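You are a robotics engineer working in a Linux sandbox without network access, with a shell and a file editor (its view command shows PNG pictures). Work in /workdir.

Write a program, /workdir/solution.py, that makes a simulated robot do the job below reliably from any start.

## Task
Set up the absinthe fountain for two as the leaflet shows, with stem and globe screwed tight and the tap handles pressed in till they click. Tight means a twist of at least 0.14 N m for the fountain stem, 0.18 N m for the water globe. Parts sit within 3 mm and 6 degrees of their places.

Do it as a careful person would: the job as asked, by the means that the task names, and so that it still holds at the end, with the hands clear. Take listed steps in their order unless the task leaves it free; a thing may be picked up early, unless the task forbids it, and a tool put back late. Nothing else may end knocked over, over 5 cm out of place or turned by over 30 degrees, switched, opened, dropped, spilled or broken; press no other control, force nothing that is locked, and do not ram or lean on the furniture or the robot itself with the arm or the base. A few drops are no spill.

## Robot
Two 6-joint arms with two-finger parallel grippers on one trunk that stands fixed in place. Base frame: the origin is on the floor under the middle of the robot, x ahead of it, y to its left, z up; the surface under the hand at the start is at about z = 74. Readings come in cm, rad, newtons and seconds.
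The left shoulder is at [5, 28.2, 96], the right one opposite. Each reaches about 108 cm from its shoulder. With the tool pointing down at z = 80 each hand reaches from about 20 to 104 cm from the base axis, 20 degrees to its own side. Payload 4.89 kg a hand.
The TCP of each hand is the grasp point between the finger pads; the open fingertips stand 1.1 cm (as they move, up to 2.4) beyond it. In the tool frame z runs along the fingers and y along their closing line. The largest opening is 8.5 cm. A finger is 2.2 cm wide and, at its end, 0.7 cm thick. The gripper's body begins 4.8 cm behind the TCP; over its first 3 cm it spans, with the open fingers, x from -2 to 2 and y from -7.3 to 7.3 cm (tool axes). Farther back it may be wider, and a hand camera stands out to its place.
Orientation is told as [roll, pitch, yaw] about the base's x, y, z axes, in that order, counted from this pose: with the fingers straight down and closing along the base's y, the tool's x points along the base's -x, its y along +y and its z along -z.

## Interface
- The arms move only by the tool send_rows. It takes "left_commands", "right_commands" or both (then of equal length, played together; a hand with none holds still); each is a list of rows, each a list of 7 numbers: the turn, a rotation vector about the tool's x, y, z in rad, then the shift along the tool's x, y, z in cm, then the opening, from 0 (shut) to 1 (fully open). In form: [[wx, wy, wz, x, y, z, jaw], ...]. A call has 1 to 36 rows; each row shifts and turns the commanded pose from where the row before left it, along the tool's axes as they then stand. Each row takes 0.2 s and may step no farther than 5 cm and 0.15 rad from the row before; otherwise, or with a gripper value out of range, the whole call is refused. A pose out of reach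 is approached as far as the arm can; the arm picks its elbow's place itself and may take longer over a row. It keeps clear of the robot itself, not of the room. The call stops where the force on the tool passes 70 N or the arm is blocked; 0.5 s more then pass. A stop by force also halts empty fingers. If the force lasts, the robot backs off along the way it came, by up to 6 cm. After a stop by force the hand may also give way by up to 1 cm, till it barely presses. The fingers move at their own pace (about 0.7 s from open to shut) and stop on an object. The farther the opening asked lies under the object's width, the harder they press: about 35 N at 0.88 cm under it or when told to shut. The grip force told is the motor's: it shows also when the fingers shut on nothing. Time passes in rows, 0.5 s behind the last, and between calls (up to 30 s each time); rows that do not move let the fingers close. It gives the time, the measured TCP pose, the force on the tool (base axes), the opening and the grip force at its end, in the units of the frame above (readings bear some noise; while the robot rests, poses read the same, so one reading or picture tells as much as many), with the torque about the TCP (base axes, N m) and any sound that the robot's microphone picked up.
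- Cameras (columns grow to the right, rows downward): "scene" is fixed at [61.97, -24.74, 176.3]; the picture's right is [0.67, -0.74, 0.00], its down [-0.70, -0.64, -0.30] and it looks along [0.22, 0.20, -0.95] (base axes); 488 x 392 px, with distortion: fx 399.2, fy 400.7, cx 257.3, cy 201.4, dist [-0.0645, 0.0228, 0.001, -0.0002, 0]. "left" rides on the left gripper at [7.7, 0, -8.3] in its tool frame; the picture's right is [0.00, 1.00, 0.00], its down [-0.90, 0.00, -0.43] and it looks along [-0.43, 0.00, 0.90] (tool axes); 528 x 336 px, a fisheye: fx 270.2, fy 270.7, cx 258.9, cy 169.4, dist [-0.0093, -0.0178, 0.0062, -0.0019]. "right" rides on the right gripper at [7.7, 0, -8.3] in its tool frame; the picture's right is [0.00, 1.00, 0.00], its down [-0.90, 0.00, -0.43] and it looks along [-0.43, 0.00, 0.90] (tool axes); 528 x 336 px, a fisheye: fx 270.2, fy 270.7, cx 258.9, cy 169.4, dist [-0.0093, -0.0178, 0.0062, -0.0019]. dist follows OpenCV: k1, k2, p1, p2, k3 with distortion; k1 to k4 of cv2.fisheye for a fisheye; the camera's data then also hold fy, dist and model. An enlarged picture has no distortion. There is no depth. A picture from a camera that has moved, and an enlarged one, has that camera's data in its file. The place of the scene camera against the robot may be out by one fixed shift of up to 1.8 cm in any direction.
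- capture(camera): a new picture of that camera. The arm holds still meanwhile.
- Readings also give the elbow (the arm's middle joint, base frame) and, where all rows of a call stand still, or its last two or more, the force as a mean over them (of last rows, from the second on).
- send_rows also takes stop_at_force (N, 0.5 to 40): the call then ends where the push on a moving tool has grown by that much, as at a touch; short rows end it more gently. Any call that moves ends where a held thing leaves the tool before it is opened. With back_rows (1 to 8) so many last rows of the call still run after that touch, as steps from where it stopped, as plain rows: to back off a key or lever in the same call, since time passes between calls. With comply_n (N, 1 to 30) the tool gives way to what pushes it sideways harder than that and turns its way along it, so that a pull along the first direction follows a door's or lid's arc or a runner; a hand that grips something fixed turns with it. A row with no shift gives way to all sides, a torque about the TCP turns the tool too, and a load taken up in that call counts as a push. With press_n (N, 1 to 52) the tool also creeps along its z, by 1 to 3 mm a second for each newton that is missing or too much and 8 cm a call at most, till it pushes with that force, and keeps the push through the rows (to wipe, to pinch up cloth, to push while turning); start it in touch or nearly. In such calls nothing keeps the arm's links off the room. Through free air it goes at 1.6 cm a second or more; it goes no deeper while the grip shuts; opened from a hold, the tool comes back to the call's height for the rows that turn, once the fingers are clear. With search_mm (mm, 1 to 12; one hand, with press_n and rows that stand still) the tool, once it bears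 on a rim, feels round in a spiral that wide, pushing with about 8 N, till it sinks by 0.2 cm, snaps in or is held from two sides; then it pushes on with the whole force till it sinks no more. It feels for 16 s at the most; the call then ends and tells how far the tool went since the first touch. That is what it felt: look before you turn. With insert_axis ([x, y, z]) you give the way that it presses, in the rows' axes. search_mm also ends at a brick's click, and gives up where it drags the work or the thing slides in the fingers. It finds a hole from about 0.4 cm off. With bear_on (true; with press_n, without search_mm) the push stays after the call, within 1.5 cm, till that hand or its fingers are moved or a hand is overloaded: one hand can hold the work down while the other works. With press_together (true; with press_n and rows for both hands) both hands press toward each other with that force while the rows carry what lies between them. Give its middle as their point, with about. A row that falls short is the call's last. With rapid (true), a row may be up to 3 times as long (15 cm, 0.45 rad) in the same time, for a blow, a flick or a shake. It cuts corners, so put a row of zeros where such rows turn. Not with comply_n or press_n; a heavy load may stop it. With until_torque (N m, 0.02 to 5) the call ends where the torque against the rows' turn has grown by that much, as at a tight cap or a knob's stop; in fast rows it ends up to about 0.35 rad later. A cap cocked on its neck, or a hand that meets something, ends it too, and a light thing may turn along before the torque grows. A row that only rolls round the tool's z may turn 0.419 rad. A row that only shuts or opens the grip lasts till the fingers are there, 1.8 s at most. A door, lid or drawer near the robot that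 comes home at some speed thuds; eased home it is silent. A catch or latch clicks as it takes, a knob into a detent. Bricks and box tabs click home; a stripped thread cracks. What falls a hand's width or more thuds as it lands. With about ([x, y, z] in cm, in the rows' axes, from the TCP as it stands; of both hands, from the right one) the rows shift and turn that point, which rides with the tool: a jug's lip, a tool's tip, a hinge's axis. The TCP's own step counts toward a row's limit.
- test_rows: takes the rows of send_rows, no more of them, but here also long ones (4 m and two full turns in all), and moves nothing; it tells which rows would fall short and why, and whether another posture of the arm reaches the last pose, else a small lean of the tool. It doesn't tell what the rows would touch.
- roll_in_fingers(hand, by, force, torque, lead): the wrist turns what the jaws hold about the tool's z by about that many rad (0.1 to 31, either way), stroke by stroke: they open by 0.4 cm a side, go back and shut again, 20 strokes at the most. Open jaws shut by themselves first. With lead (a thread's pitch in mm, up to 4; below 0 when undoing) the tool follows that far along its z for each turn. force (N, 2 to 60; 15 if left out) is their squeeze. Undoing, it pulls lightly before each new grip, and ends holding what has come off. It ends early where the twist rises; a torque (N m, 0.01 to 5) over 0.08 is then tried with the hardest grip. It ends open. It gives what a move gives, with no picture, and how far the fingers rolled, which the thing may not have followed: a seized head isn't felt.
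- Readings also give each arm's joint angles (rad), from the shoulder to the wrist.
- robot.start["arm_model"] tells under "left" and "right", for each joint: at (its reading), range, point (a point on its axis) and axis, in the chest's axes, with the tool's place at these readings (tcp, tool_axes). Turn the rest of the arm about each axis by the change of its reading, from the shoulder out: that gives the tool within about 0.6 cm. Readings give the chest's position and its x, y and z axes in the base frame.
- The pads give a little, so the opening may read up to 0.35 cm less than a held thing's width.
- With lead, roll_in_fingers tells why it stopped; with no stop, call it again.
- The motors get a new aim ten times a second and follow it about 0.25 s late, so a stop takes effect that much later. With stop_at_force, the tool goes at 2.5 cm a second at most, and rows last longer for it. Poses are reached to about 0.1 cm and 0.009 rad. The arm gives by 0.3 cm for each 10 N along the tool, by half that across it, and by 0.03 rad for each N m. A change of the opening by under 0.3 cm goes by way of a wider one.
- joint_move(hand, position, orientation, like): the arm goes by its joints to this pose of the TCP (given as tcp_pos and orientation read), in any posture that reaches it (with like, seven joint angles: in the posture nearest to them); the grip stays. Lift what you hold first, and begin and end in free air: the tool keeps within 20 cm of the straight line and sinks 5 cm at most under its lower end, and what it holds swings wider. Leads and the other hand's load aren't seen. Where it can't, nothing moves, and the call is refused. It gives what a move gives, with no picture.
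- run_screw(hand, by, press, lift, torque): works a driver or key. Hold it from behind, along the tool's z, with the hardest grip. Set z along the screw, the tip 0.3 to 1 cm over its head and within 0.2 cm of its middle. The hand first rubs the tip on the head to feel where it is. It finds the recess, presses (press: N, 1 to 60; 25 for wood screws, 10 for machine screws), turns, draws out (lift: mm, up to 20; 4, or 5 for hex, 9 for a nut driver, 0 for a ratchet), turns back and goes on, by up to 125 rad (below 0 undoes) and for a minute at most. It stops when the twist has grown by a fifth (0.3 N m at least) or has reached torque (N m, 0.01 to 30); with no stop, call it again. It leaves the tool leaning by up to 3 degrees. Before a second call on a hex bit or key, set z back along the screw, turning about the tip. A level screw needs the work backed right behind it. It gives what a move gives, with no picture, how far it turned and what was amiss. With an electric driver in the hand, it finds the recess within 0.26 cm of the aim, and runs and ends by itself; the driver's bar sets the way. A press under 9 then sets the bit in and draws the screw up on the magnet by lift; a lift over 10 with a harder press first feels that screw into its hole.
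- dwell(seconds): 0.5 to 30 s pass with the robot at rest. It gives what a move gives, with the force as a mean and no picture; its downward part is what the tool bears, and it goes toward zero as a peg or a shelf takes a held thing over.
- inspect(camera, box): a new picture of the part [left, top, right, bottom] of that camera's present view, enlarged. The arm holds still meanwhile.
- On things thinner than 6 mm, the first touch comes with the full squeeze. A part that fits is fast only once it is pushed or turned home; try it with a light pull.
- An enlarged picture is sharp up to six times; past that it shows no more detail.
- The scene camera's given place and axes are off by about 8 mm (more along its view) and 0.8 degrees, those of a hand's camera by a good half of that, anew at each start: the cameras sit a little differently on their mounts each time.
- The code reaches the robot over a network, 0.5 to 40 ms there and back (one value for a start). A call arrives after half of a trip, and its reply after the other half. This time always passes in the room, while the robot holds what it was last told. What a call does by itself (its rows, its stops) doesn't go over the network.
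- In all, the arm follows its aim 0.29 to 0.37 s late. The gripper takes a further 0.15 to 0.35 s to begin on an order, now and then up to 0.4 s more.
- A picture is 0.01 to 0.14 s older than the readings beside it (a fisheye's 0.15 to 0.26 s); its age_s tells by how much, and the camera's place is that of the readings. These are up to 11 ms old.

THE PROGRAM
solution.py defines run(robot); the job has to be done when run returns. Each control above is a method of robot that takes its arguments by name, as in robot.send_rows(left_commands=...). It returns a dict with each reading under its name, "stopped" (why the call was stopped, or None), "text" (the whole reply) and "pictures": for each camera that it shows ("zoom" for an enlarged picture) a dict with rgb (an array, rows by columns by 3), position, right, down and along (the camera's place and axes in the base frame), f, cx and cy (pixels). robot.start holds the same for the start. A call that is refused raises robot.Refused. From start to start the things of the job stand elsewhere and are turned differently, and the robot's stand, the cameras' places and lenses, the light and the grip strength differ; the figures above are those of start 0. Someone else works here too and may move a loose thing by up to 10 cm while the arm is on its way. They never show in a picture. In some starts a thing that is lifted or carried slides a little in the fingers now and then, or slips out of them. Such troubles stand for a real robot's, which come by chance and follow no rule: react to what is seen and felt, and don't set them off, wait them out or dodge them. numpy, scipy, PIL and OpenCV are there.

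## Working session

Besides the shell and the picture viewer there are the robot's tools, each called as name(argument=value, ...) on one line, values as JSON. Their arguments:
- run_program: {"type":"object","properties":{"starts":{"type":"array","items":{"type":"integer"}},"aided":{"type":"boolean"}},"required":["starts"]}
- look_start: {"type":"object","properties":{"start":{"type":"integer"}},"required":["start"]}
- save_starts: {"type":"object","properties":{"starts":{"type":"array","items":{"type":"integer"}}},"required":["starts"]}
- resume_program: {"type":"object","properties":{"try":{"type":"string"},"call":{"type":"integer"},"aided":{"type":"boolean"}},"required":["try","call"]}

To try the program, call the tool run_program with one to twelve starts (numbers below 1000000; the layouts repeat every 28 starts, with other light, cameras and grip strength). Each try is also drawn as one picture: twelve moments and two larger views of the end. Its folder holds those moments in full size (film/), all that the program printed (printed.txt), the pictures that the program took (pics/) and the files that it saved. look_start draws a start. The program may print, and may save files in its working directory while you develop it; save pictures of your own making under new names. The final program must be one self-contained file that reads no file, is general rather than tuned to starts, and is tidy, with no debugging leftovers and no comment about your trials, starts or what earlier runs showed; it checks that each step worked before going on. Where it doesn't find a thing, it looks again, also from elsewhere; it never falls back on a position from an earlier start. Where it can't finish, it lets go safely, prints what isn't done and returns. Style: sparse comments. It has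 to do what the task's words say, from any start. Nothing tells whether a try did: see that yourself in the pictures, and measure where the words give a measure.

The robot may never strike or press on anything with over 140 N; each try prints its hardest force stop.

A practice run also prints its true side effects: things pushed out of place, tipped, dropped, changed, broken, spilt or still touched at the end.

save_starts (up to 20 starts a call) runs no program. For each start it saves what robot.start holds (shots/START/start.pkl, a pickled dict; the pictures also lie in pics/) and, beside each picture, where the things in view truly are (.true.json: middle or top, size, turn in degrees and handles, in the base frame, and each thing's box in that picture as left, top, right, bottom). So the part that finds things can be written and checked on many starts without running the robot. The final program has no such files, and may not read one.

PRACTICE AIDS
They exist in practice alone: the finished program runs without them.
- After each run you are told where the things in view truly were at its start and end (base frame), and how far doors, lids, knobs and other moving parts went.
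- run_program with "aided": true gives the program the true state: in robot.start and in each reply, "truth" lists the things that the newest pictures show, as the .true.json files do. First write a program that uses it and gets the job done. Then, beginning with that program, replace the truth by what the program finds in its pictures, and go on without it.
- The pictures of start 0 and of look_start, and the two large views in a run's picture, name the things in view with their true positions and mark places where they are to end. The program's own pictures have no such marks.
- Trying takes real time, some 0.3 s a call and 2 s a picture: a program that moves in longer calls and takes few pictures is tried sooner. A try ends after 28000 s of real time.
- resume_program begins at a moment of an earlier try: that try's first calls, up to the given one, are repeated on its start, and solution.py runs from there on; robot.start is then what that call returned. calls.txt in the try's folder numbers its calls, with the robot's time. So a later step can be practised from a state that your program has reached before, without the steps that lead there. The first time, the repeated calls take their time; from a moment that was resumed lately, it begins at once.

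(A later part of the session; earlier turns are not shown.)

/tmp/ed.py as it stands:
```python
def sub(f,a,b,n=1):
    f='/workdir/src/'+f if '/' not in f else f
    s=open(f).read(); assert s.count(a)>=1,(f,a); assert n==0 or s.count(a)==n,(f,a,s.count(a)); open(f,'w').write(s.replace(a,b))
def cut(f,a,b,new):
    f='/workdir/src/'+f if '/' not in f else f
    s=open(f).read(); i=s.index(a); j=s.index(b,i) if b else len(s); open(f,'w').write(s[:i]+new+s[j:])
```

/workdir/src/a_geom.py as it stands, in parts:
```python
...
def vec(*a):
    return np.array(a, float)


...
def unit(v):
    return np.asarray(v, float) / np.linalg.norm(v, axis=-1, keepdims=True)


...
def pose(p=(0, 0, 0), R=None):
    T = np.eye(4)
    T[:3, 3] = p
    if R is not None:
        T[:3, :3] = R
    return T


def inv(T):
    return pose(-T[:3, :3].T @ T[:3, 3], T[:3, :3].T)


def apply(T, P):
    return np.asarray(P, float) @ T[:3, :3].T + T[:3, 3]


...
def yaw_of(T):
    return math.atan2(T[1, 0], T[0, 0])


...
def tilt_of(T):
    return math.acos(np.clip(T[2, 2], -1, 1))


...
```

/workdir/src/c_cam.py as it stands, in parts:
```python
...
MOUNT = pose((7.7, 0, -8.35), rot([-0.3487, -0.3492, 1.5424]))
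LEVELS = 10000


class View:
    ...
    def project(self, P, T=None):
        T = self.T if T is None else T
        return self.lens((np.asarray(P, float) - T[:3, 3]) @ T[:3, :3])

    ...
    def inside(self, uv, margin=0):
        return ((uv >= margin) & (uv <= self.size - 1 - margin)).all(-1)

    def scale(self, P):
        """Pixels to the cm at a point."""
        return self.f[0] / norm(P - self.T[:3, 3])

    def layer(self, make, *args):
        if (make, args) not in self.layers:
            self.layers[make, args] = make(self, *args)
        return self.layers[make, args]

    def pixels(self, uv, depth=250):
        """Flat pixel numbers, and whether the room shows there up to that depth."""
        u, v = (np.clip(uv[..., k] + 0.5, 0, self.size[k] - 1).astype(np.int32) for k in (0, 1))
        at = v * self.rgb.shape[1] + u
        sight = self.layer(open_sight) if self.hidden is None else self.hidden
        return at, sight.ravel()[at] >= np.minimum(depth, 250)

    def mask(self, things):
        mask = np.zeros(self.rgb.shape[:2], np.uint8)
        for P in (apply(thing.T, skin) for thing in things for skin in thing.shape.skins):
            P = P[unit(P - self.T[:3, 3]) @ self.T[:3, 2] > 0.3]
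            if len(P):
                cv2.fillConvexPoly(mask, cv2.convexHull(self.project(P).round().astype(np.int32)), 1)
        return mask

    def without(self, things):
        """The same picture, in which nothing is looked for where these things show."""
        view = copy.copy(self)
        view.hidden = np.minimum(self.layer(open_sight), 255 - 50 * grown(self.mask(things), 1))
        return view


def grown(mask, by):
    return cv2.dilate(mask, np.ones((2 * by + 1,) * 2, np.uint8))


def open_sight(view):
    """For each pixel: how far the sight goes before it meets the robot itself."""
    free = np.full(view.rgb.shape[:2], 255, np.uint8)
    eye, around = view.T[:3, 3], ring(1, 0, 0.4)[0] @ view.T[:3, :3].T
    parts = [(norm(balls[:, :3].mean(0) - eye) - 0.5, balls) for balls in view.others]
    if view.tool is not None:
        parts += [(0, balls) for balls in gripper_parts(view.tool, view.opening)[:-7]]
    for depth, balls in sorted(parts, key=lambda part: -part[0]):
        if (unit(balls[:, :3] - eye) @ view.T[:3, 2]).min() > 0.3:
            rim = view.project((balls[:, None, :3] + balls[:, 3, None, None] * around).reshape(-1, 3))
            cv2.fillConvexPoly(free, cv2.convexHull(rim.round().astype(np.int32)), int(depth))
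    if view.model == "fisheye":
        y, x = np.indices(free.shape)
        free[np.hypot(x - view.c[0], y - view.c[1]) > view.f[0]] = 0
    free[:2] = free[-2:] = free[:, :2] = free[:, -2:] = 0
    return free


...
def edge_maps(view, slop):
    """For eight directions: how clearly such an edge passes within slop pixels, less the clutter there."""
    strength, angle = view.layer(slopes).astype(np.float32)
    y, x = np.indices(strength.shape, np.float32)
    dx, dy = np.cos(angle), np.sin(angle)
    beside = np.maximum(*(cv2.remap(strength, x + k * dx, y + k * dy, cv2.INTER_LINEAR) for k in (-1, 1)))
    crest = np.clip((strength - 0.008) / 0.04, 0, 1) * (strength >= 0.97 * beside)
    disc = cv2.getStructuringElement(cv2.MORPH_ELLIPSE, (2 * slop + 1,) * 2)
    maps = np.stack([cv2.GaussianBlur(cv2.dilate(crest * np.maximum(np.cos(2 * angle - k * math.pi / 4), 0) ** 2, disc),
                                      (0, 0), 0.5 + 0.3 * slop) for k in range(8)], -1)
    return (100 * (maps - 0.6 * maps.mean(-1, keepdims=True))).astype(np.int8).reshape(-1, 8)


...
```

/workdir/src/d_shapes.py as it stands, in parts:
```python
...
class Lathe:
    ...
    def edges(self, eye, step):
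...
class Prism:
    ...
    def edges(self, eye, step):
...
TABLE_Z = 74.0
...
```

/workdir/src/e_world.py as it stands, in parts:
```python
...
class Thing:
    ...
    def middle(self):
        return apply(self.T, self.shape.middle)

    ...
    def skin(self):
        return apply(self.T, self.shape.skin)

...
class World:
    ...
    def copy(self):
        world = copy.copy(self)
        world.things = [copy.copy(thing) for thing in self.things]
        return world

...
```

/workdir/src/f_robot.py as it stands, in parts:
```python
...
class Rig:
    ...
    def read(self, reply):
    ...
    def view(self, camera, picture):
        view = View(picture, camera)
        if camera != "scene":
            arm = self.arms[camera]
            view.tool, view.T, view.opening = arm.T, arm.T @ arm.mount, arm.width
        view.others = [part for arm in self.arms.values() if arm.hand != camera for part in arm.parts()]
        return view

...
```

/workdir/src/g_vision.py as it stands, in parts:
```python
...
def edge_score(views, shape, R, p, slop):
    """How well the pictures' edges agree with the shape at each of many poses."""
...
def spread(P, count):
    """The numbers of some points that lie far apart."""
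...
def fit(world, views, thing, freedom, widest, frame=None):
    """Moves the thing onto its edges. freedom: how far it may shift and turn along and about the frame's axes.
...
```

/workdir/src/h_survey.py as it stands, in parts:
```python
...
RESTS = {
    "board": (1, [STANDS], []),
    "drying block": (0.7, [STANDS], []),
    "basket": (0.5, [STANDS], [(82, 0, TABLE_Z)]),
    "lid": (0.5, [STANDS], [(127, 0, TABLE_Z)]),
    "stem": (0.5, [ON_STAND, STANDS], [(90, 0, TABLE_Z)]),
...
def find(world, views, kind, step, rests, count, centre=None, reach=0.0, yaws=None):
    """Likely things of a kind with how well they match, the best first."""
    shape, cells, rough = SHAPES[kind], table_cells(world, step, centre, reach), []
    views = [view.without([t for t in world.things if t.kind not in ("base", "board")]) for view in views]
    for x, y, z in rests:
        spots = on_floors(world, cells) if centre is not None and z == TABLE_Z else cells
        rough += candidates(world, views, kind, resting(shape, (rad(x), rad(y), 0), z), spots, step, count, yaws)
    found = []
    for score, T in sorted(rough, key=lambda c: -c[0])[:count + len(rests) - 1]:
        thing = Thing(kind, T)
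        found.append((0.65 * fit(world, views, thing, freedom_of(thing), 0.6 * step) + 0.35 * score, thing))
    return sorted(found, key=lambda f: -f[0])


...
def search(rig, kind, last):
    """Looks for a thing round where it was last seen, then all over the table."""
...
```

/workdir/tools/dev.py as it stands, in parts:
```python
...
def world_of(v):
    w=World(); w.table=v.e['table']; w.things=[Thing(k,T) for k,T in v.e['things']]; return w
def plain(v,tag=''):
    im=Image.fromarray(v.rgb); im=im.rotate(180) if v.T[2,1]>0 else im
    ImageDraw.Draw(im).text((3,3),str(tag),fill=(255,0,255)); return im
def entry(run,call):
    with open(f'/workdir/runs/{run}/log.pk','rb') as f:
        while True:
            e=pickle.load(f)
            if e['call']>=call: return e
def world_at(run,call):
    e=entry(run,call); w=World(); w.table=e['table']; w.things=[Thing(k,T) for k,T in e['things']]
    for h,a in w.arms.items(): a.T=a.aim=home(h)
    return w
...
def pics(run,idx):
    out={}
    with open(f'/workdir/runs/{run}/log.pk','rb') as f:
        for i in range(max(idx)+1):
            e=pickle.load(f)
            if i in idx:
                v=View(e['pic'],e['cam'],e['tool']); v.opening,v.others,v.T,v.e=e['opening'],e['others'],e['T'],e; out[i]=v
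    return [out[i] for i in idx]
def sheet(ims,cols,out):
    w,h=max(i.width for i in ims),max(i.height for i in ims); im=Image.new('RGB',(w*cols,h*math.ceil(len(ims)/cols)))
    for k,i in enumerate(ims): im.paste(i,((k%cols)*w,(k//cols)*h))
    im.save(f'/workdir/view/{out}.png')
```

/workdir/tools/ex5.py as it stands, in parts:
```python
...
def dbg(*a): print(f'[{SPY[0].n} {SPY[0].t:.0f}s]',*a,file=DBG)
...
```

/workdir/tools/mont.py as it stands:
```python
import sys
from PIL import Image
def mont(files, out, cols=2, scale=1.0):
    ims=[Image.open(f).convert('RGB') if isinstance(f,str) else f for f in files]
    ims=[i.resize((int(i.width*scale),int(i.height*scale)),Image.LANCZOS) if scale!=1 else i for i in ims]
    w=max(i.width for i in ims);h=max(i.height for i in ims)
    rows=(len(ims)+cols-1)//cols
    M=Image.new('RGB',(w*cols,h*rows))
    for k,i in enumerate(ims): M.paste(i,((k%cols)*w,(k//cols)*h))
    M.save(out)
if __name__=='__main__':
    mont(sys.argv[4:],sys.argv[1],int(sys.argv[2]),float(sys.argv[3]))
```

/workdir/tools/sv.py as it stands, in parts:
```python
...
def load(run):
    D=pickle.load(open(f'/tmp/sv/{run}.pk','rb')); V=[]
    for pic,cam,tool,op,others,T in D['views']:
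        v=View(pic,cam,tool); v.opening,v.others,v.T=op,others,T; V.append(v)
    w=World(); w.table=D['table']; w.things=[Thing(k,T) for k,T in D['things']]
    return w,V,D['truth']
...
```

```bash
cd /workdir && export OMP_NUM_THREADS=1 && cat > /tmp/a1.py <<'EOF'
exec(open('/workdir/tools/dev.py').read())
def index(run,a,b):
    out=[]
    with open(f'/workdir/runs/{run}/log.pk','rb') as f:
        i=0
        while True:
            try: e=pickle.load(f)
            except EOFError: break
            if a<=e['call']<=b: out.append((i,e['call'],e['cam'],e['tag']))
            if e['call']>b: break
            i+=1
    return out
if __name__=='__main__':
    I=index('014_start1',255,273); print(I)
    V=pics('014_start1',[i[0] for i in I])
    for u in V[0].e['truth']: print(u)
    ims=[]
    for v,i in zip(V,I):
        P=vec(78.4,31.1,75.6); uv=v.project(P); h=5*v.scale(P)
        im=Image.fromarray(v.rgb).crop([*(uv-h),*(uv+h)]).resize((400,400),Image.BICUBIC); ImageDraw.Draw(im).text((3,3),str(i),fill=(255,0,255)); ims.append(im)
    sheet(ims,4,'h1')
EOF
timeout 300 python /tmp/a1.py
```

```text
[(74, 256, 'left', 'search'), (75, 258, 'left', 'search'), (76, 261, 'right', 'search'), (77, 263, 'right', 'search'), (78, 266, 'left', 'search'), (79, 269, 'left', 'search'), (80, 272, 'left', 'search')]
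{'name': 'fountain base', 'centre': [88.0, 12.4, 76.6], 'size': [29.0, 11.0, 5.2], 'yaw': 99.0, 'tilt': 0, 'foot_top_z': [74.0, 79.2]}
{'name': 'tap crossbar', 'centre': [88.0, 12.4, 94.1], 'size': [20.1, 3.6, 2.2], 'yaw': 100.0, 'tilt': 0, 'foot_top_z': [93.0, 95.2]}
{'name': 'ice basket', 'centre': [64.9, -2.2, 75.9], 'size': [5.8, 5.8, 3.9], 'yaw': -90.0, 'tilt': 0, 'foot_top_z': [74.0, 77.9]}
{'name': 'fountain lid', 'centre': [73.4, -1.0, 76.0], 'size': [5.8, 5.8, 4.0], 'yaw': 35.0, 'tilt': 0, 'foot_top_z': [74.0, 78.0]}
{'name': 'absinthe glass', 'centre': [90.2, -12.8, 79.3], 'size': [5.8, 5.8, 10.6], 'yaw': 120.0, 'tilt': 0, 'foot_top_z': [74.0, 84.6]}
{'name': 'slotted spoon', 'centre': [63.1, -17.2, 75.3], 'size': [13.9, 3.4, 0.2], 'yaw': -90.0, 'tilt': 0, 'foot_top_z': [75.2, 75.4]}
{'name': 'sugar cube', 'centre': [76.4, -18.2, 74.8], 'size': [1.6, 1.6, 1.6], 'yaw': 125.0, 'tilt': 0, 'foot_top_z': [74.0, 75.6]}
{'name': 'absinthe glass', 'centre': [89.2, -29.4, 79.3], 'size': [5.8, 5.8, 10.6], 'yaw': 39.0, 'tilt': 0, 'foot_top_z': [74.0, 84.6]}
{'name': 'slotted spoon', 'centre': [69.9, -17.2, 75.3], 'size': [13.9, 3.4, 0.2], 'yaw': -90.0, 'tilt': 0, 'foot_top_z': [75.2, 75.4]}
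{'name': 'sugar cube', 'centre': [61.5, -27.8, 74.8], 'size': [1.6, 1.6, 1.6], 'yaw': 34.0, 'tilt': 0, 'foot_top_z': [74.0, 75.6]}
{'name': 'fountain stem', 'centre': [88.0, 12.4, 87.2], 'size': [2.6, 2.6, 18.3], 'yaw': 26.0, 'tilt': 0, 'foot_top_z': [78.0, 96.3]}
{'name': 'tap handle', 'centre': [89.0, 6.1, 95.5], 'size': [2.6, 1.7, 3.8], 'yaw': 100.0, 'tilt': 0, 'foot_top_z': [93.6, 97.4]}
{'name': 'tap handle', 'centre': [78.4, 31.1, 75.6], 'size': [2.6, 1.7, 3.8], 'yaw': -109.0, 'tilt': 99, 'foot_top_z': [74.0, 77.2]}
{'name': 'water globe', 'centre': [88.0, 46.3, 80.7], 'size': [10.2, 10.0, 13.5], 'yaw': 8.0, 'tilt': 0, 'foot_top_z': [74.0, 87.5]}
{'name': 'drying block', 'centre': [63.8, 36.0, 75.0], 'size': [10.4, 4.8, 2.0], 'yaw': -90.0, 'tilt': 0, 'foot_top_z': [74.0, 76.0]}
{'name': 'peg board', 'centre': [83.5, 36.9, 75.1], 'size': [10.0, 21.0, 2.2], 'yaw': -94.0, 'tilt': 0, 'foot_top_z': [74.0, 76.2]}
```

View /workdir/view/h1.png

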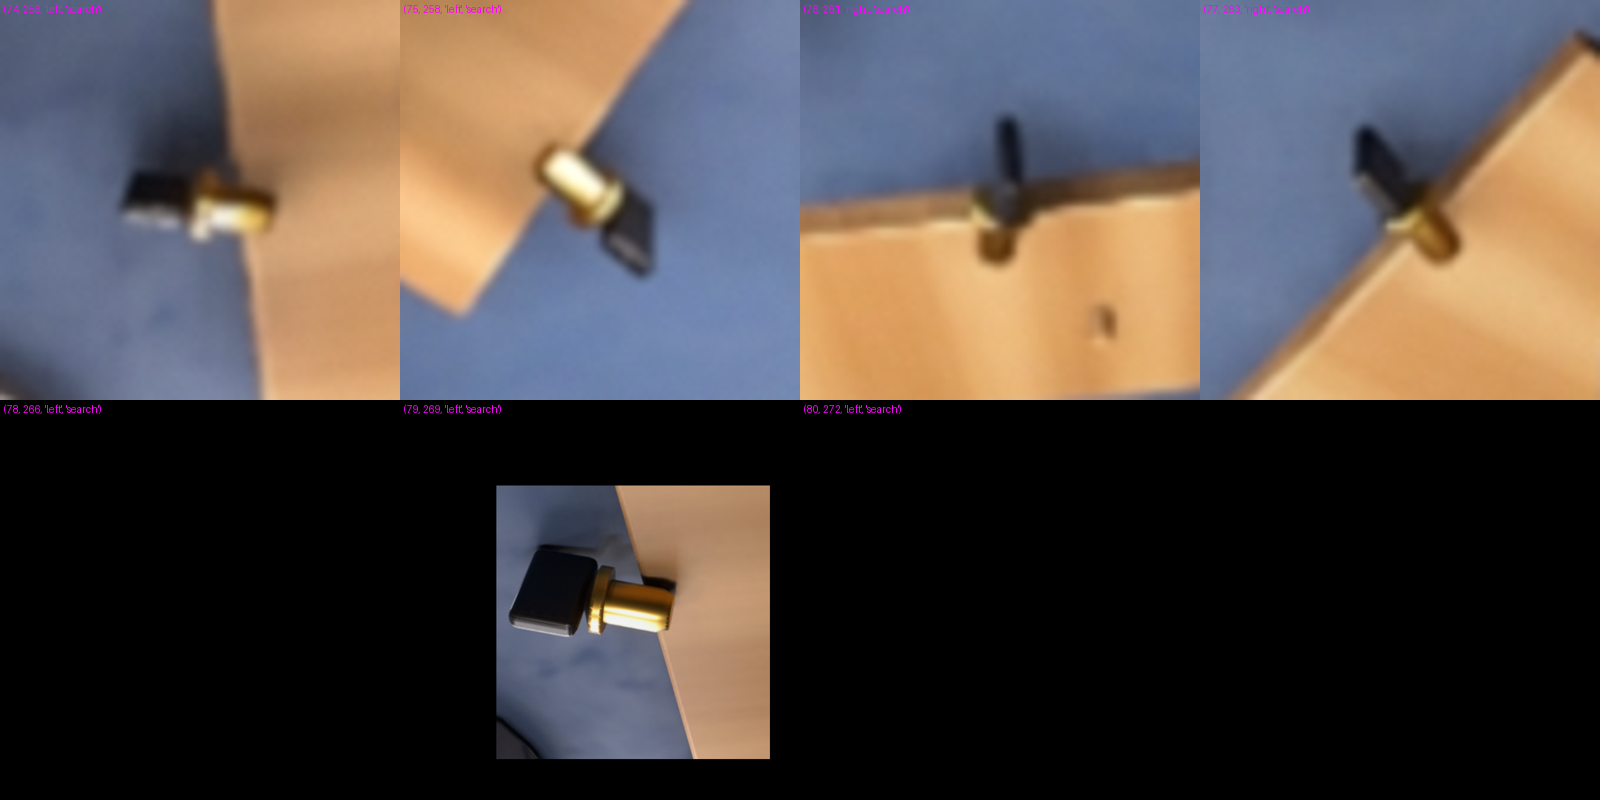

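```bash
cd /workdir && grep -H "left the tool" runs/01[1-4]*/dbg.txt | cut -c1-220; echo; grep -H "slipped" runs/01[1-4]*/dbg.txt | cut -c1-200; ls runs | head -40; for r in 012_start10 013_start10 010_start10; do echo $r; cat runs/$r/printed.txt; done
```

```text
runs/012_start10/dbg.txt:[190 460s]   . l 9 {'stop_at_force': 12} [71.54, -5.28, 81.4] F [-0.2, -0.2, 0.0] T [0.01, -0.01, 0.01] w 0.0 27.3 stopped in row 9 (left hand): the held thing left the tool; the commanded pose i
runs/012_start10/dbg.txt:[562 1254s]   . r 29  [83.15, -14.35, 89.89] F [-0.4, -0.3, -0.3] T [0.03, 0.0, 0.01] w 5.01 0.1 stopped in row 26 (right hand): the held thing left the tool; the commanded pose is now the measur
runs/012_start10/dbg.txt:[633 1415s]   . r 18  [67.58, -36.68, 79.68] F [-0.1, -0.7, 0.1] T [-0.02, 0.0, 0.0] w 0.0 24.5 stopped in row 1 (right hand): the held thing left the tool; the commanded pose is now the measured
runs/012_start10/dbg.txt:[633 1415s] TROUBLE spoon the right arm was stopped on its way: stopped in row 1 (right hand): the held thing left the tool; the commanded pose is now the measured one
runs/013_start10/dbg.txt:[176 430s]   . l 22  [74.81, 5.99, 101.91] F [0.1, 0.7, 0.4] T [0.02, -0.01, 0.01] w 0.0 25.2 stopped in row 12 (left hand): the held thing left the tool; the commanded pose is now the measured o
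runs/014_start1/dbg.txt:[248 597s]   . l 34  [79.92, 25.97, 90.82] F [0.5, 0.3, -0.2] T [-0.01, 0.0, 0.04] w 0.0 34.0 stopped in row 15 (left hand): the held thing left the tool; the commanded pose is now the measured on
runs/014_start2/dbg.txt:[179 434s]   . l 36  [77.54, 7.0, 97.11] F [0.7, 0.2, -1.2] T [0.0, 0.04, 0.01] w 0.0 30.2 stopped in row 27 (left hand): the held thing left the tool; the commanded pose is now the measured one h
runs/014_start2/dbg.txt:[549 1283s]   . l 36  [92.98, 23.3, 84.59] F [0.3, -0.4, -0.4] T [0.0, 0.01, 0.02] w 1.07 0.1 stopped in row 10 (left hand): the held thing left the tool; the commanded pose is now the measured on

runs/012_start10/dbg.txt:[190 460s] TROUBLE handle the handle slipped out of the fingers
runs/012_start10/dbg.txt:[562 1254s] TROUBLE glass the glass slipped out of the fingers
runs/012_start10/dbg.txt:[632 1414s] TROUBLE spoon the spoon slipped out of the fingers
runs/013_start10/dbg.txt:[176 430s] TROUBLE handle the handle slipped out of the fingers
runs/014_start1/dbg.txt:[248 597s] TROUBLE handle the handle slipped out of the fingers
runs/014_start2/dbg.txt:[179 434s] TROUBLE handle the handle slipped out of the fingers
runs/014_start2/dbg.txt:[549 1283s] TROUBLE lid the lid slipped out of the fingers
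002_start0
003_start0
004_start0
005_start0
006_start0
007_start10
007_start11
007_start17
007_start4
008_start0
009_start0
009_start8
010_start1
010_start10
010_start11
010_start14
010_start17
010_start2
010_start3
010_start4
010_start6
010_start8
011_start14
011_start3
011_start7
012_start0
012_start10
012_start11
012_start17
012_start4
012_start6
013_start0
013_start10
013_start17
013_start4
014_start1
014_start2
014_start3
014_start5
014_start7
012_start10
At the handle: the handle slipped out of the fingers
At the handle: no grip takes the handle to its place
At the handle: no grip takes the handle to its place
dropped ['handle']
At the handle: no grip takes the handle to its place
At the handle: no grip takes the handle to its place
At the handle: no grip takes the handle to its place
dropped ['handle']
At the globe: the globe does not go down onto its place
At the bar: no hand can get at the bar
At the bar: no hand can get at the bar
At the bar: no hand can get at the bar
dropped ['bar']
At the glass: the glass slipped out of the fingers
At the spoon: the spoon slipped out of the fingers
At the spoon: the right arm was stopped on its way: stopped in row 1 (right hand): the held thing left the tool; the commanded pose is now the measured one
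The fountain is set up.
013_start10
At the handle: the handle slipped out of the fingers
The fountain is set up.
010_start10
base [83.008, -1.998, 73.996] -90.09771833673904 [[7.32, 0.05, -8.04], [7.72, 0.28, -7.9]] 51.8 8.241900571
solution.py:944: RuntimeWarning: Mean of empty slice.
  chosen, far = [], np.linalg.norm(P - P.mean(0), axis=1)
numpy/_core/_methods.py:136: RuntimeWarning: invalid value encountered in divide
  ret = um.true_divide(
Traceback (most recent call last):
  File "solution.py", line 1169, in run
    for k in spread((poses@MOUNT)[:,:3,2]*[1,1,2],2):
             ~~~~~~^^^^^^^^^^^^^^^^^^^^^^^^^^^^^^^^^
  File "solution.py", line 946, in spread
    chosen.append(far.argmax())
                  ~~~~~~~~~~^^
ValueError: attempt to get argmax of an empty sequence
```

```bash
cd /workdir && export OMP_NUM_THREADS=1 && cat > /tmp/a2.py <<'EOF'
exec(open('/workdir/tools/dev.py').read())
w=world_at('014_start2',246)
for t in w.things: print(t.kind,t.middle().round(1),round(math.degrees(yaw_of(t.T))),round(math.degrees(tilt_of(t.T))))
e=entry('014_start2',243)
print([u for u in e['truth'] if 'handle' in u['name']])
EOF
timeout 300 python /tmp/a2.py; cat > /tmp/a3.py <<'EOF'
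exec(open('/tmp/a1.py').read().split("if __name__")[0])
I=index('014_start2',232,244); print(I)
V=pics('014_start2',[i[0] for i in I])
sheet([plain(v,i) for v,i in zip(V,I)],3,'h2')
EOF
timeout 300 python /tmp/a3.py
```

```text
leaflet [118.6 -11.6  87.3] -87 0
base [87.9  8.  76.6] -90 0
board [92.1 33.5 75.1] 179 0
drying block [68.7 36.1 75. ] 90 0
basket [66.   0.9 76. ] 6 0
lid [100.7   1.9  76. ] -8 0
stem [87.9  8.  87.1] -90 0
glass [ 99.4 -12.2  79.3] 2 0
glass [ 87.6 -22.7  79.3] 3 0
spoon [ 71.4 -17.8  75.2] -119 0
spoon [ 77.4 -21.2  75.2] -119 0
spoon rest [ 74.3 -19.7  74.6] 61 0
bar [88.   8.1 94.1] -89 0
globe [106.5  30.6  80.8] 5 0
sugar [81.7 -9.4 74.8] 13 0
sugar [ 92.7 -30.3  74.8] 0 0
handle [88.1  1.7 95.5] -90 0
[{'name': 'tap handle', 'centre': [85.2, 3.2, 76.6], 'size': [2.6, 1.7, 3.8], 'yaw': -131.0, 'tilt': 106, 'foot_top_z': [75.3, 78.0]}, {'name': 'tap handle', 'centre': [88.0, 1.6, 95.5], 'size': [2.6, 1.7, 3.8], 'yaw': 90.0, 'tilt': 0, 'foot_top_z': [93.6, 97.4]}]
[(76, 233, 'left', 'search'), (77, 235, 'left', 'search'), (78, 238, 'right', 'search'), (79, 240, 'right', 'search'), (80, 243, 'left', 'search')]
```

View /workdir/view/h2.png

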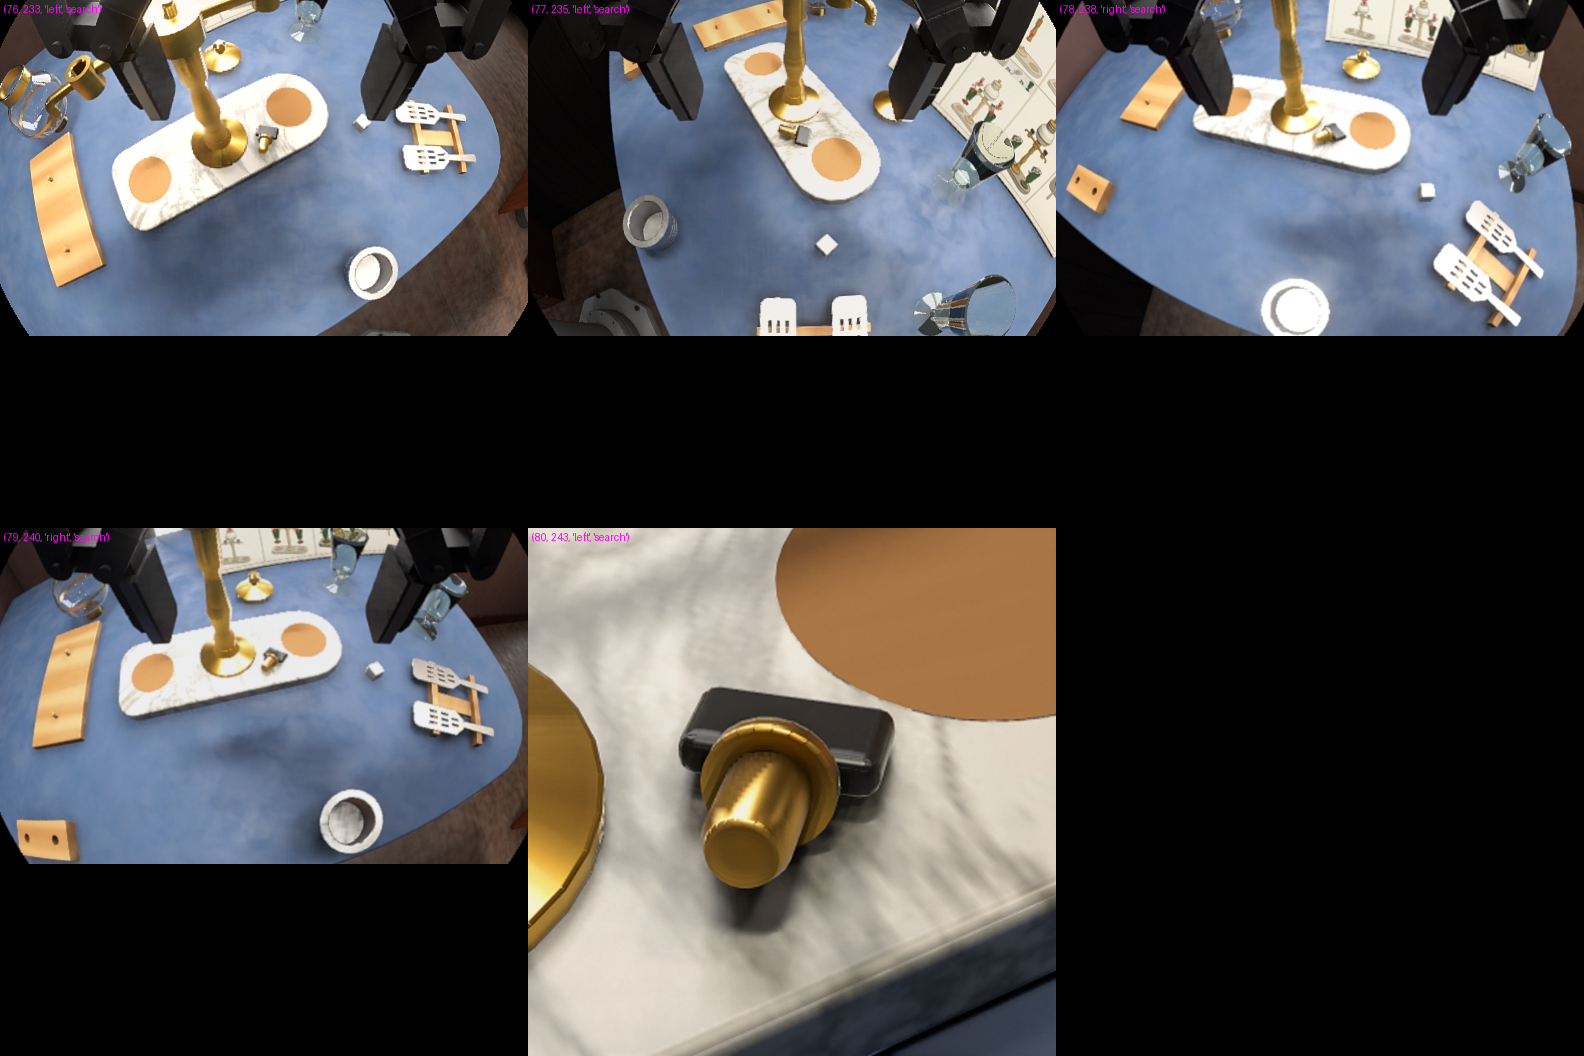

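```bash
cd /workdir && cat /tmp/g3.py; cat > /tmp/g5.py <<'EOF'
import re,sys,glob
for d in sorted(glob.glob('/workdir/runs/01[2-9]_*'))+sorted(glob.glob('/workdir/runs/0[2-9]?_*')):
    try: L=open(d+'/dbg.txt').read().split('\n')
    except: continue
    out=[]; kind=None; state=0
    for l in L:
        m=re.search(r'PLAN (\w+) (\w+) pitch (\d+)',l)
        if m: kind=m[1]; state=0; best=None; pitch=m[3]
        if '> put' in l or '> set_down' in l: state=1; best=None
        if 'left the tool' in l: out.append(f'{kind}:DROP'); state=0
        m=re.search(r'fit (\w+) \[.*?\] share ([\d.]+) moved \[(.*?)\] ([\d.]+)deg',l)
        if m and state==1 and m[1]==kind:
            if best is None or float(m[2])>best[0]+0.07: best=(float(m[2]),m[3],m[4])
        if state==1 and best and '  . ' in l:
            v=[float(x) for x in best[1].split(',')]
            out.append(f'{kind}:{v[2]:+.2f}/{(v[0]**2+v[1]**2)**.5:.2f}/{best[2]}'); state=2
    print(d.split('/')[-1],' '.join(out))
EOF
python /tmp/g5.py
```

```text
import re,sys,itertools
run,a,b=sys.argv[1],int(sys.argv[2]),int(sys.argv[3])
L=[l for l in open(f'/workdir/runs/{run}/dbg.txt') if l[0]=='[' and a<=int(l[1:].split()[0])<=b]
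last=None
for k,g in itertools.groupby(L,key=lambda l:(l.split()[0],l.split()[2],l.split()[3] if ' fit ' in l else l)):
    g=list(g); l=g[0]
    if ' fit ' in l:
        sh=[float(re.search(r'share ([\d.]+)',x)[1]) for x in g]; sc=[s-(0.07 if i else 0)+(s>0.23) for i,s in enumerate(sh)]; l=g[sc.index(max(sc))]
        print(re.sub(r', ',' ',l.strip().replace(' fit','')).replace('share ','').replace('moved','mv'),f'({len(g)})')
    elif '  . ' in l: last=l
    elif '< bed' in l:
        m=re.search(r'(\[[-\d., ]+\]) F (\[.*?\])',last); print(l.split()[0],'bed',l.split()[-1],m[1].replace(',',''),m[2].replace(',',''))
    elif re.search('PLAN|TROUBLE|CHECK|DOUBT',l): print(l.strip()[:150])
012_start0 stem:-0.05/0.08/0.6 bar:+0.05/0.01/0.3 handle:+0.06/0.02/0.6 handle:+0.10/0.04/1.1 globe:+0.10/0.04/1.0 globe:-0.04/0.08/0.4 globe:+0.21/0.50/2.1 globe:+0.01/0.04/0.3 glass:+0.02/0.05/0.2 glass:+0.02/0.11/0.8 spoon:+0.00/0.05/0.8 spoon:-0.03/0.16/0.8 sugar:-0.01/0.04/1.2
012_start10 stem:+0.01/0.08/0.4 bar:+0.06/0.02/0.1 handle:DROP globe:-0.62/0.48/6.5 globe:-0.05/0.17/2.6 globe:-0.01/0.01/0.8 globe:+0.01/0.32/4.7 basket:-0.26/0.06/0.2 lid:+0.10/0.07/1.1 glass:-0.12/0.17/2.3 glass:DROP glass:+0.20/0.30/1.5 spoon:-0.02/0.24/1.0 spoon:DROP spoon:DROP spoon:+0.09/0.12/1.0 sugar:-0.37/0.42/1.6 sugar:+0.06/0.03/0.9
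012_start11 stem:-0.08/0.17/1.3 bar:+0.01/0.04/0.7 handle:-0.01/0.10/1.2 handle:+0.04/0.09/0.9 globe:-0.06/0.05/1.6 basket:+0.01/0.13/1.2 lid:+0.10/0.06/0.6 glass:+0.01/0.06/0.8 glass:+0.04/0.08/0.4 spoon:+0.06/0.09/1.4 spoon:+0.07/0.07/0.8 sugar:+0.03/0.05/1.2
012_start17 sugar:+0.08/0.02/0.7 stem:-0.00/0.05/0.5 bar:+0.06/0.10/0.6 handle:+0.08/0.04/1.3 handle:+0.13/0.09/0.4 globe:-0.19/0.23/0.2 globe:-0.83/0.68/6.4 globe:-0.46/0.43/2.0 globe:-0.50/0.49/2.7 globe:-0.52/0.51/2.5 globe:-0.55/0.53/2.8 globe:-0.48/0.48/2.3 globe:-0.55/0.57/3.1 globe:-0.52/0.50/2.4 globe:-0.55/0.53/2.8
012_start4 sugar:+0.11/0.01/1.8 sugar:-0.12/0.02/1.0 stem:+0.02/0.06/0.2 bar:+0.02/0.02/0.3 handle:+0.04/0.08/1.4 handle:-0.01/0.13/0.7 glass:+0.01/0.04/0.5 glass:+0.05/0.09/0.2 spoon:-0.00/0.14/0.8 spoon:+0.05/0.11/1.3 sugar:-0.12/0.09/1.1 sugar:-0.00/0.06/1.8
012_start6 sugar:+0.14/0.09/1.5 stem:+0.06/0.14/0.6 bar:+0.10/0.15/0.2 handle:+0.07/0.09/1.4 handle:-0.12/0.06/1.8 globe:+0.06/0.18/1.3 basket:+0.10/0.22/0.8 lid:+0.15/0.22/0.9 glass:+0.11/0.25/0.2 glass:+0.10/0.12/1.5
013_start0 stem:+0.03/0.06/0.1 bar:+0.04/0.01/3.7 handle:+0.09/0.05/0.6 handle:+0.11/0.05/1.0 globe:-0.08/0.05/0.9 basket:+0.06/0.04/0.4 lid:+0.07/0.04/0.5 glass:+0.10/0.16/0.6 glass:+0.04/0.06/0.9 glass:+0.13/0.17/0.3 spoon:+0.03/0.07/0.9 spoon:+0.06/0.15/0.5 spoon:-0.02/0.10/1.0 sugar:+0.04/0.07/1.7 sugar:+0.14/0.09/1.2
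013_start10 stem:-0.11/0.06/0.1 bar:+0.06/0.06/0.3 handle:DROP handle:-0.14/0.06/1.8 handle:+0.06/0.08/1.5 globe:-0.35/0.08/8.7 globe:+0.03/0.58/4.0 basket:+0.04/0.06/0.7 lid:+0.03/0.03/0.4 glass:+0.10/0.11/1.5 glass:+0.02/0.07/0.9 glass:+0.11/0.07/0.4 spoon:-0.07/0.24/2.3 spoon:+0.08/0.15/0.4 sugar:+0.05/0.09/2.9 sugar:+0.10/0.12/2.3
013_start17 sugar:+0.05/0.08/0.5 stem:+0.11/0.05/0.4 bar:+0.15/0.20/0.2 handle:+0.12/0.07/0.1 handle:+0.16/0.07/0.5 globe:-0.11/0.04/1.5 globe:-0.26/0.33/1.5 globe:+0.08/0.07/0.7 globe:-0.05/0.08/0.2 basket:+0.05/0.05/0.8 lid:+0.17/0.07/0.3 glass:+0.08/0.12/0.6 glass:+0.10/0.10/0.5 spoon:+0.01/0.13/1.2 spoon:+0.02/0.15/1.8 sugar:+0.00/0.04/3.0 sugar:+0.07/0.04/1.7 spoon:-0.02/0.21/1.9
013_start4 sugar:+0.09/0.04/1.7 sugar:+0.01/0.04/0.7 stem:-0.15/0.03/0.4 bar:+0.00/0.02/0.2 handle:+0.03/0.12/1.5 handle:-0.00/0.09/2.0 globe:-0.01/0.03/0.1 basket:+0.02/0.08/1.0 lid:+0.06/0.03/0.6 glass:+0.00/0.09/0.8 glass:+0.05/0.06/0.2 spoon:-0.05/0.04/0.7 spoon:+0.06/0.08/1.1 sugar:-0.14/0.03/0.5 sugar:-0.22/0.20/4.4
014_start1 stem:-0.19/0.16/0.2 bar:+0.05/0.13/0.1 handle:-0.19/0.10/2.4 handle:DROP globe:+0.05/0.14/0.5 globe:+0.02/0.01/0.6 globe:-0.06/0.09/0.2 globe:+0.03/0.03/0.8
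014_start2 stem:+0.07/0.05/0.1 bar:+0.11/0.07/0.4 handle:DROP handle:+0.08/0.09/2.4 globe:+0.04/0.11/0.4 globe:+0.03/0.02/0.3 globe:-0.46/0.13/0.4 basket:+0.09/0.03/0.2 lid:DROP lid:+0.10/0.04/0.8 glass:+0.05/0.13/0.9 glass:+0.15/0.23/0.9 spoon:+0.01/0.13/1.8 spoon:+0.03/0.07/0.9 sugar:+0.08/0.04/2.0 sugar:+0.14/0.05/2.3 sugar:+0.10/0.10/0.4
014_start3 stem:-0.03/0.11/0.2 bar:+0.03/0.07/0.4 handle:+0.11/0.04/1.4 handle:+0.08/0.08/0.4 globe:+0.02/0.03/0.2 globe:-0.00/0.15/1.3 globe:-0.06/0.11/0.3 basket:+0.05/0.09/0.9 lid:+0.09/0.04/0.7 glass:+0.02/0.02/0.5 glass:+0.07/0.01/0.8 spoon:-0.01/0.23/1.0 spoon:-0.02/0.09/1.2 sugar:+0.07/0.09/1.0 sugar:+0.04/0.02/2.7
014_start5 sugar:+0.11/0.08/0.9 stem:+0.02/0.02/0.3 bar:+0.12/0.09/0.4 handle:+0.11/0.06/1.6 handle:+0.15/0.05/0.4 globe:+0.07/0.02/0.3 basket:+0.03/0.01/0.6 lid:+0.12/0.04/0.2 glass:+0.15/0.22/0.2 glass:+0.11/0.23/0.4 spoon:-0.01/0.18/1.2 spoon:+0.06/0.04/0.8 sugar:-0.01/0.09/2.8 sugar:+0.08/0.12/2.7
014_start7 stem:+0.02/0.10/0.1 bar:+0.07/0.08/0.1 handle:+0.07/0.05/1.0 handle:+0.17/0.07/0.8 globe:+0.08/0.04/0.1 basket:+0.09/0.15/0.6 lid:+0.11/0.12/1.5 glass:+0.12/0.09/0.6 glass:+0.07/0.08/0.4 spoon:+0.07/0.30/0.8 spoon:-0.02/0.19/1.1 sugar:-0.07/0.03/1.5 sugar:-0.20/0.02/2.5
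```

```bash
cd /workdir && export OMP_NUM_THREADS=1 && cp -r src /tmp/src_bak_0245 && cat > /tmp/a4.py <<'EOF'
exec(open('/tmp/a1.py').read().split("if __name__")[0])
I=index('014_start1',255,610)
V=pics('014_start1',[i[0] for i in I])
P=vec(78.4,31.1,75.6)
for v,i in zip(V,I):
    uv=v.project(P)
    if v.inside(uv,10) and (P-v.T[:3,3])@v.T[:3,2]>0 and v.model!='fisheye': print(i,v.T[:3,3].round(1),round(v.scale(P),1))
w=world_of(V[0])
t0=time.time()
step,rests,fallen=RESTS['handle']
F=find(w,V[:4],'handle',step,rests+fallen,2,vec(79.4,25.9,74),24)
print(time.time()-t0)
for s,t in F: print(round(s,2),t.middle().round(1),round(math.degrees(tilt_of(t.T))))
EOF
timeout 300 python /tmp/a4.py
```

```text
(79, 269, 'left', 'search') [62.6 37.3 93. ] 77.2
(86, 288, 'left', 'search') [62.5 37.2 92.8] 77.9
(92, 304, 'left', 'search') [62.5 36.9 92.8] 77.8
(94, 310, 'left', 'search') [62.9 36.8 94.1] 75.8
(118, 373, 'left', 'check_base') [ 31.6  27.7 128.2] 15.3
(131, 405, 'left', 'search') [62.4 37.2 92.6] 78.0
(132, 408, 'left', 'search') [57.6 39.2 92.4] 67.1
(138, 424, 'left', 'search') [62.6 36.8 92.6] 78.5
(164, 493, 'left', 'check_base') [ 31.4  27.8 128.3] 15.5
(172, 512, 'left', 'search') [62.6 37.2 92.5] 78.4
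(178, 528, 'left', 'search') [62.1 37.  92.9] 77.0
(179, 531, 'left', 'search') [62.  35.8 93. ] 77.1
(184, 544, 'left', 'search') [62.2 37.  92.8] 77.3
(186, 550, 'left', 'search') [62.3 36.9 92.1] 79.1
16.4480197429657
0.23 [87.4 43.8 74.8] 106
0.22 [79.  32.  75.9] 0
0.22 [82.9 11.7 76.6] 106
0.2 [85.3 13.3 77. ] 68
```

```bash
cd /workdir && export OMP_NUM_THREADS=1 && cat > /tmp/a5.py <<'EOF'
exec(open('/tmp/a1.py').read().split("if __name__")[0])
ANY=vec(1,1,1,.4,.4,.4)
def any_pose(world, views, thing, reaches=(1.0,0.5,0.25),n=6000,keep=60):
    rng, shape = np.random.default_rng(0), thing.shape
    R, middle = thing.T[None, :3, :3], thing.middle()[None]
    for reach in reaches:
        k = rng.integers(len(R), size=n)
        R = Rotation.from_rotvec(rng.normal(0, 2.2*reach**1.5 / shape.radius, (n,3))).as_matrix() @ R[k]
        middle = middle[k] + rng.normal(0, 0.6*reach, (n,3))
        ok=(middle[:,2]+((shape.skin[spread(shape.skin,14)]-shape.middle)@R[:,2].T).min(0))>TABLE_Z-0.3*reach
        R,middle=R[ok],middle[ok]
        score = edge_score(views, shape, R, middle - R @ shape.middle, 0.4*reach)
        best = np.argsort(-score)[:keep]
        R, middle = R[best], middle[best]
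    out=[]
    for k in range(0,12,3):
        t=Thing(thing.kind,pose(middle[k]-R[k]@shape.middle,R[k]))
        out.append((fit(world,views,t,ANY,0.25),score[best[k]],t))
    return max(out,key=lambda o:o[0])
if __name__=='__main__':
  for run,idx,kind,c in (('014_start1',[74,75,76,77],'handle',vec(79.4,25.9,74)),('014_start2',[76,77,78,79],'handle',vec(77.5,7,74))):
    V=pics(run,idx)
    w=world_of(V[0])
    t0=time.time()
    step,rests,fallen=RESTS[kind]
    F=find(w,V[:4],kind,step,rests+fallen,5,c,24)
    print(time.time()-t0)
    U=[view.without([t for t in w.things if t.kind not in ("base", "board")]) for view in V]
    for s,t in F:
        t0=time.time()
        a,b,u=any_pose(w,U,t)
        print(round(s,2),t.middle().round(1),round(math.degrees(tilt_of(t.T))),'->',round(a,2),round(b,2),u.middle().round(1),round(math.degrees(tilt_of(u.T))),round(time.time()-t0,1))
EOF
timeout 500 python /tmp/a5.py
```

```text
16.254260063171387
0.23 [87.4 43.8 74.8] 106 -> 0.29 0.33 [86.7 43.4 76.2] 131 2.8
0.22 [79.  32.  75.9] 0 -> 0.37 0.29 [78.4 31.1 75.6] 99 2.2
0.22 [82.9 11.7 76.6] 106 -> 0.35 0.31 [83.1  9.9 74.2] 49 2.1
0.2 [85.3 13.3 77. ] 68 -> 0.45 0.28 [85.2 12.4 75.6] 49 2.2
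0.2 [86.8 14.8 76.8] 68 -> 0.36 0.24 [87.7 13.1 76.9] 43 2.2
0.2 [79.  31.8 74.8] 105 -> 0.37 0.29 [78.3 31.1 75.6] 100 1.6
0.19 [85.2 12.9 76.6] 105 -> 0.43 0.3 [85.2 12.7 75.6] 49 2.2
10.416676998138428
0.46 [85.2  3.2 76.7] 109 -> 0.46 0.42 [85.1  3.2 76.7] 112 2.5
0.28 [84.2  7.9 76.5] 107 -> 0.31 0.28 [84.9  7.8 75.7] 136 1.9
0.28 [85.2  2.9 76.9] 68 -> 0.47 0.38 [85.2  3.2 76.7] 112 2.0
0.25 [84.4  3.3 77.7] 0 -> 0.46 0.39 [85.1  3.2 76.8] 112 2.0
0.25 [82.2 29.9 75.9] 106 -> 0.39 0.32 [83.4 30.  74.2] 82 1.7
0.24 [84.6  4.5 76.8] 68 -> 0.46 0.31 [85.2  3.2 76.7] 112 1.8
0.23 [86.   5.  76.7] 106 -> 0.46 0.33 [85.2  3.2 76.6] 112 1.9
```

```bash
cd /workdir && export OMP_NUM_THREADS=1 && grep -n "\.mask(\|without(\|grown(" src/*.py tools/*.py; cat tools/sv.py; python - <<'EOF'
exec(open('/tmp/ed.py').read())
cut('c_cam.py','    def mask(self, things):','def open_sight(view):','''    def without(self, things):
        """The same picture, in which nothing is looked for where these things show, but on the faces of floors."""
        mask, eye = np.zeros(self.rgb.shape[:2], np.uint8), self.T[:3, 3]
        for thing in things:
            skins = thing.shape.skins
            if thing.kind in FLOORS:
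                P, D = thing.shape.edges(apply(inv(thing.T), eye), 1.0)
                skins = [skin for skin in skins[1:] if np.ptp(skin[:, 2]) > 0.3] + [*np.stack([P - D / 2, P + D / 2], 1)]
            for P in (apply(thing.T, skin) for skin in skins):
                P = P[unit(P - eye) @ self.T[:3, 2] > 0.3]
                if len(P):
                    cv2.fillConvexPoly(mask, cv2.convexHull(self.project(P).round().astype(np.int32)), 1)
        view = copy.copy(self)
        view.hidden = np.minimum(self.layer(open_sight), 255 - 50 * cv2.dilate(mask, np.ones((3, 3), np.uint8)))
        view.layers = {key: layer for key, layer in self.layers.items() if key[0] is not edge_maps}
        return view


''')
sub('c_cam.py','''LEVELS = 10000
''','''LEVELS = 10000
FLOORS = ("base", "board")
''')
sub('c_cam.py','''    crest = np.clip((strength - 0.008) / 0.04, 0, 1) * (strength >= 0.97 * beside)
''','''    crest = np.clip((strength - 0.008) / 0.04, 0, 1) * (strength >= 0.97 * beside) * (view.sight() > 250)
''')
sub('c_cam.py','''        sight = self.layer(open_sight) if self.hidden is None else self.hidden
        return at, sight.ravel()[at] >= np.minimum(depth, 250)
''','''        return at, self.sight().ravel()[at] >= np.minimum(depth, 250)

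    def sight(self):
        return self.layer(open_sight) if self.hidden is None else self.hidden
''')
sub('h_survey.py','''views = [view.without([t for t in world.things if t.kind not in ("base", "board")]) for view in views]''','''views = [view.without(world.things) for view in views]''')
EOF
sed -i 's/U=\[view.without(\[t for t in w.things if t.kind not in ("base", "board")\]) for view in V\]/U=[view.without(w.things) for view in V]/' /tmp/a5.py; timeout 500 python /tmp/a5.py
```

```text
src/c_cam.py:90:    def without(self, things):
src/c_cam.py:93:        view.hidden = np.minimum(self.layer(open_sight), 255 - 50 * grown(self.mask(things), 1))
src/c_cam.py:97:def grown(mask, by):
src/h_survey.py:68:    views = [view.without([t for t in world.things if t.kind not in ("base", "board")]) for view in views]
"""Replays the survey's finder. usage: sv.py [-v] [kinds,..] runs"""
exec(open('/workdir/tools/dev.py').read())
import os
def load(run):
    D=pickle.load(open(f'/tmp/sv/{run}.pk','rb')); V=[]
    for pic,cam,tool,op,others,T in D['views']:
        v=View(pic,cam,tool); v.opening,v.others,v.T=op,others,T; V.append(v)
    w=World(); w.table=D['table']; w.things=[Thing(k,T) for k,T in D['things']]
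    return w,V,D['truth']
def off(truth,t):
    c=[u for u in truth if KIND.get(u['name'])==t.kind]
    return min((norm(u['centre']-t.middle()) for u in c),default=-1)
if __name__=='__main__':
  args=[a for a in sys.argv[1:] if a[0]!='-']; VERB='-v' in sys.argv
  for run in args or sorted(f[:-3] for f in os.listdir('/tmp/sv')):
    w,V,truth=load(run); t0=time.process_time(); line=[]
    _find=globals().get('_find',find)
    def find(world,views,kind,*a,**k):
        t1=time.process_time(); r=_find(world,views,kind,*a,**k)
        line.append(f"{kind[:5]}:"+','.join((f"{s:.2f}" if not VERB else "%.2f/%.2f/%.2f"%t.info)+('' if 0<=off(truth,t)<0.8 else 'x' if off(truth,t)>0 else '?') for s,t in r)+(f'({time.process_time()-t1:.0f}s)' if VERB else ''))
        return r
    list_parts(w,V)
    bad=[(t.kind,t.middle().round().tolist()) for t in w.things if off(truth,t)>0.8 and t.kind!='leaflet']
    print(run,f'{time.process_time()-t0:.0f}s','BAD' if bad or w.missing else 'ok',bad or '',w.missing or '',' '.join(line),flush=True)
12.052589893341064
0.21 [79.  32.  75.9] 0 -> 0.37 0.28 [78.3 31.1 75.5] 100 2.9
0.19 [76.9 31.3 75. ] 105 -> 0.36 0.24 [78.3 31.2 75.5] 100 1.6
0.19 [78.6 31.5 74.9] 106 -> 0.36 0.28 [78.4 31.1 75.6] 100 1.3
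0.17 [76.9 31.4 75.1] 70 -> 0.36 0.26 [78.4 31.1 75.7] 100 1.5
0.17 [78.  32.5 76. ] 106 -> 0.37 0.26 [78.4 31.1 75.6] 98 1.8
0.14 [83.4 11.3 76.6] 107 -> 0.22 0.16 [82.9 11.9 76.3] 90 2.3
0.14 [78.7 32.8 76.3] 69 -> 0.36 0.25 [78.4 31.1 75.6] 99 2.0
9.409315586090088
0.46 [85.2  3.2 76.7] 109 -> 0.45 0.39 [85.1  3.2 76.7] 112 2.5
0.27 [85.2  2.9 76.9] 68 -> 0.46 0.38 [85.1  3.2 76.7] 112 2.2
0.25 [84.4  3.3 77.7] 0 -> 0.45 0.4 [85.1  3.2 76.8] 112 2.3
0.23 [86.6  1.9 76.6] 107 -> 0.46 0.31 [85.2  3.2 76.6] 112 2.2
0.22 [83.7  3.9 76.8] 69 -> 0.46 0.31 [85.1  3.2 76.7] 112 2.2
0.21 [84.8  5.2 76.7] 105 -> 0.46 0.34 [85.1  3.2 76.8] 112 2.3
0.2 [83.4  2.6 76.7] 105 -> 0.47 0.38 [85.1  3.2 76.7] 112 2.3
```

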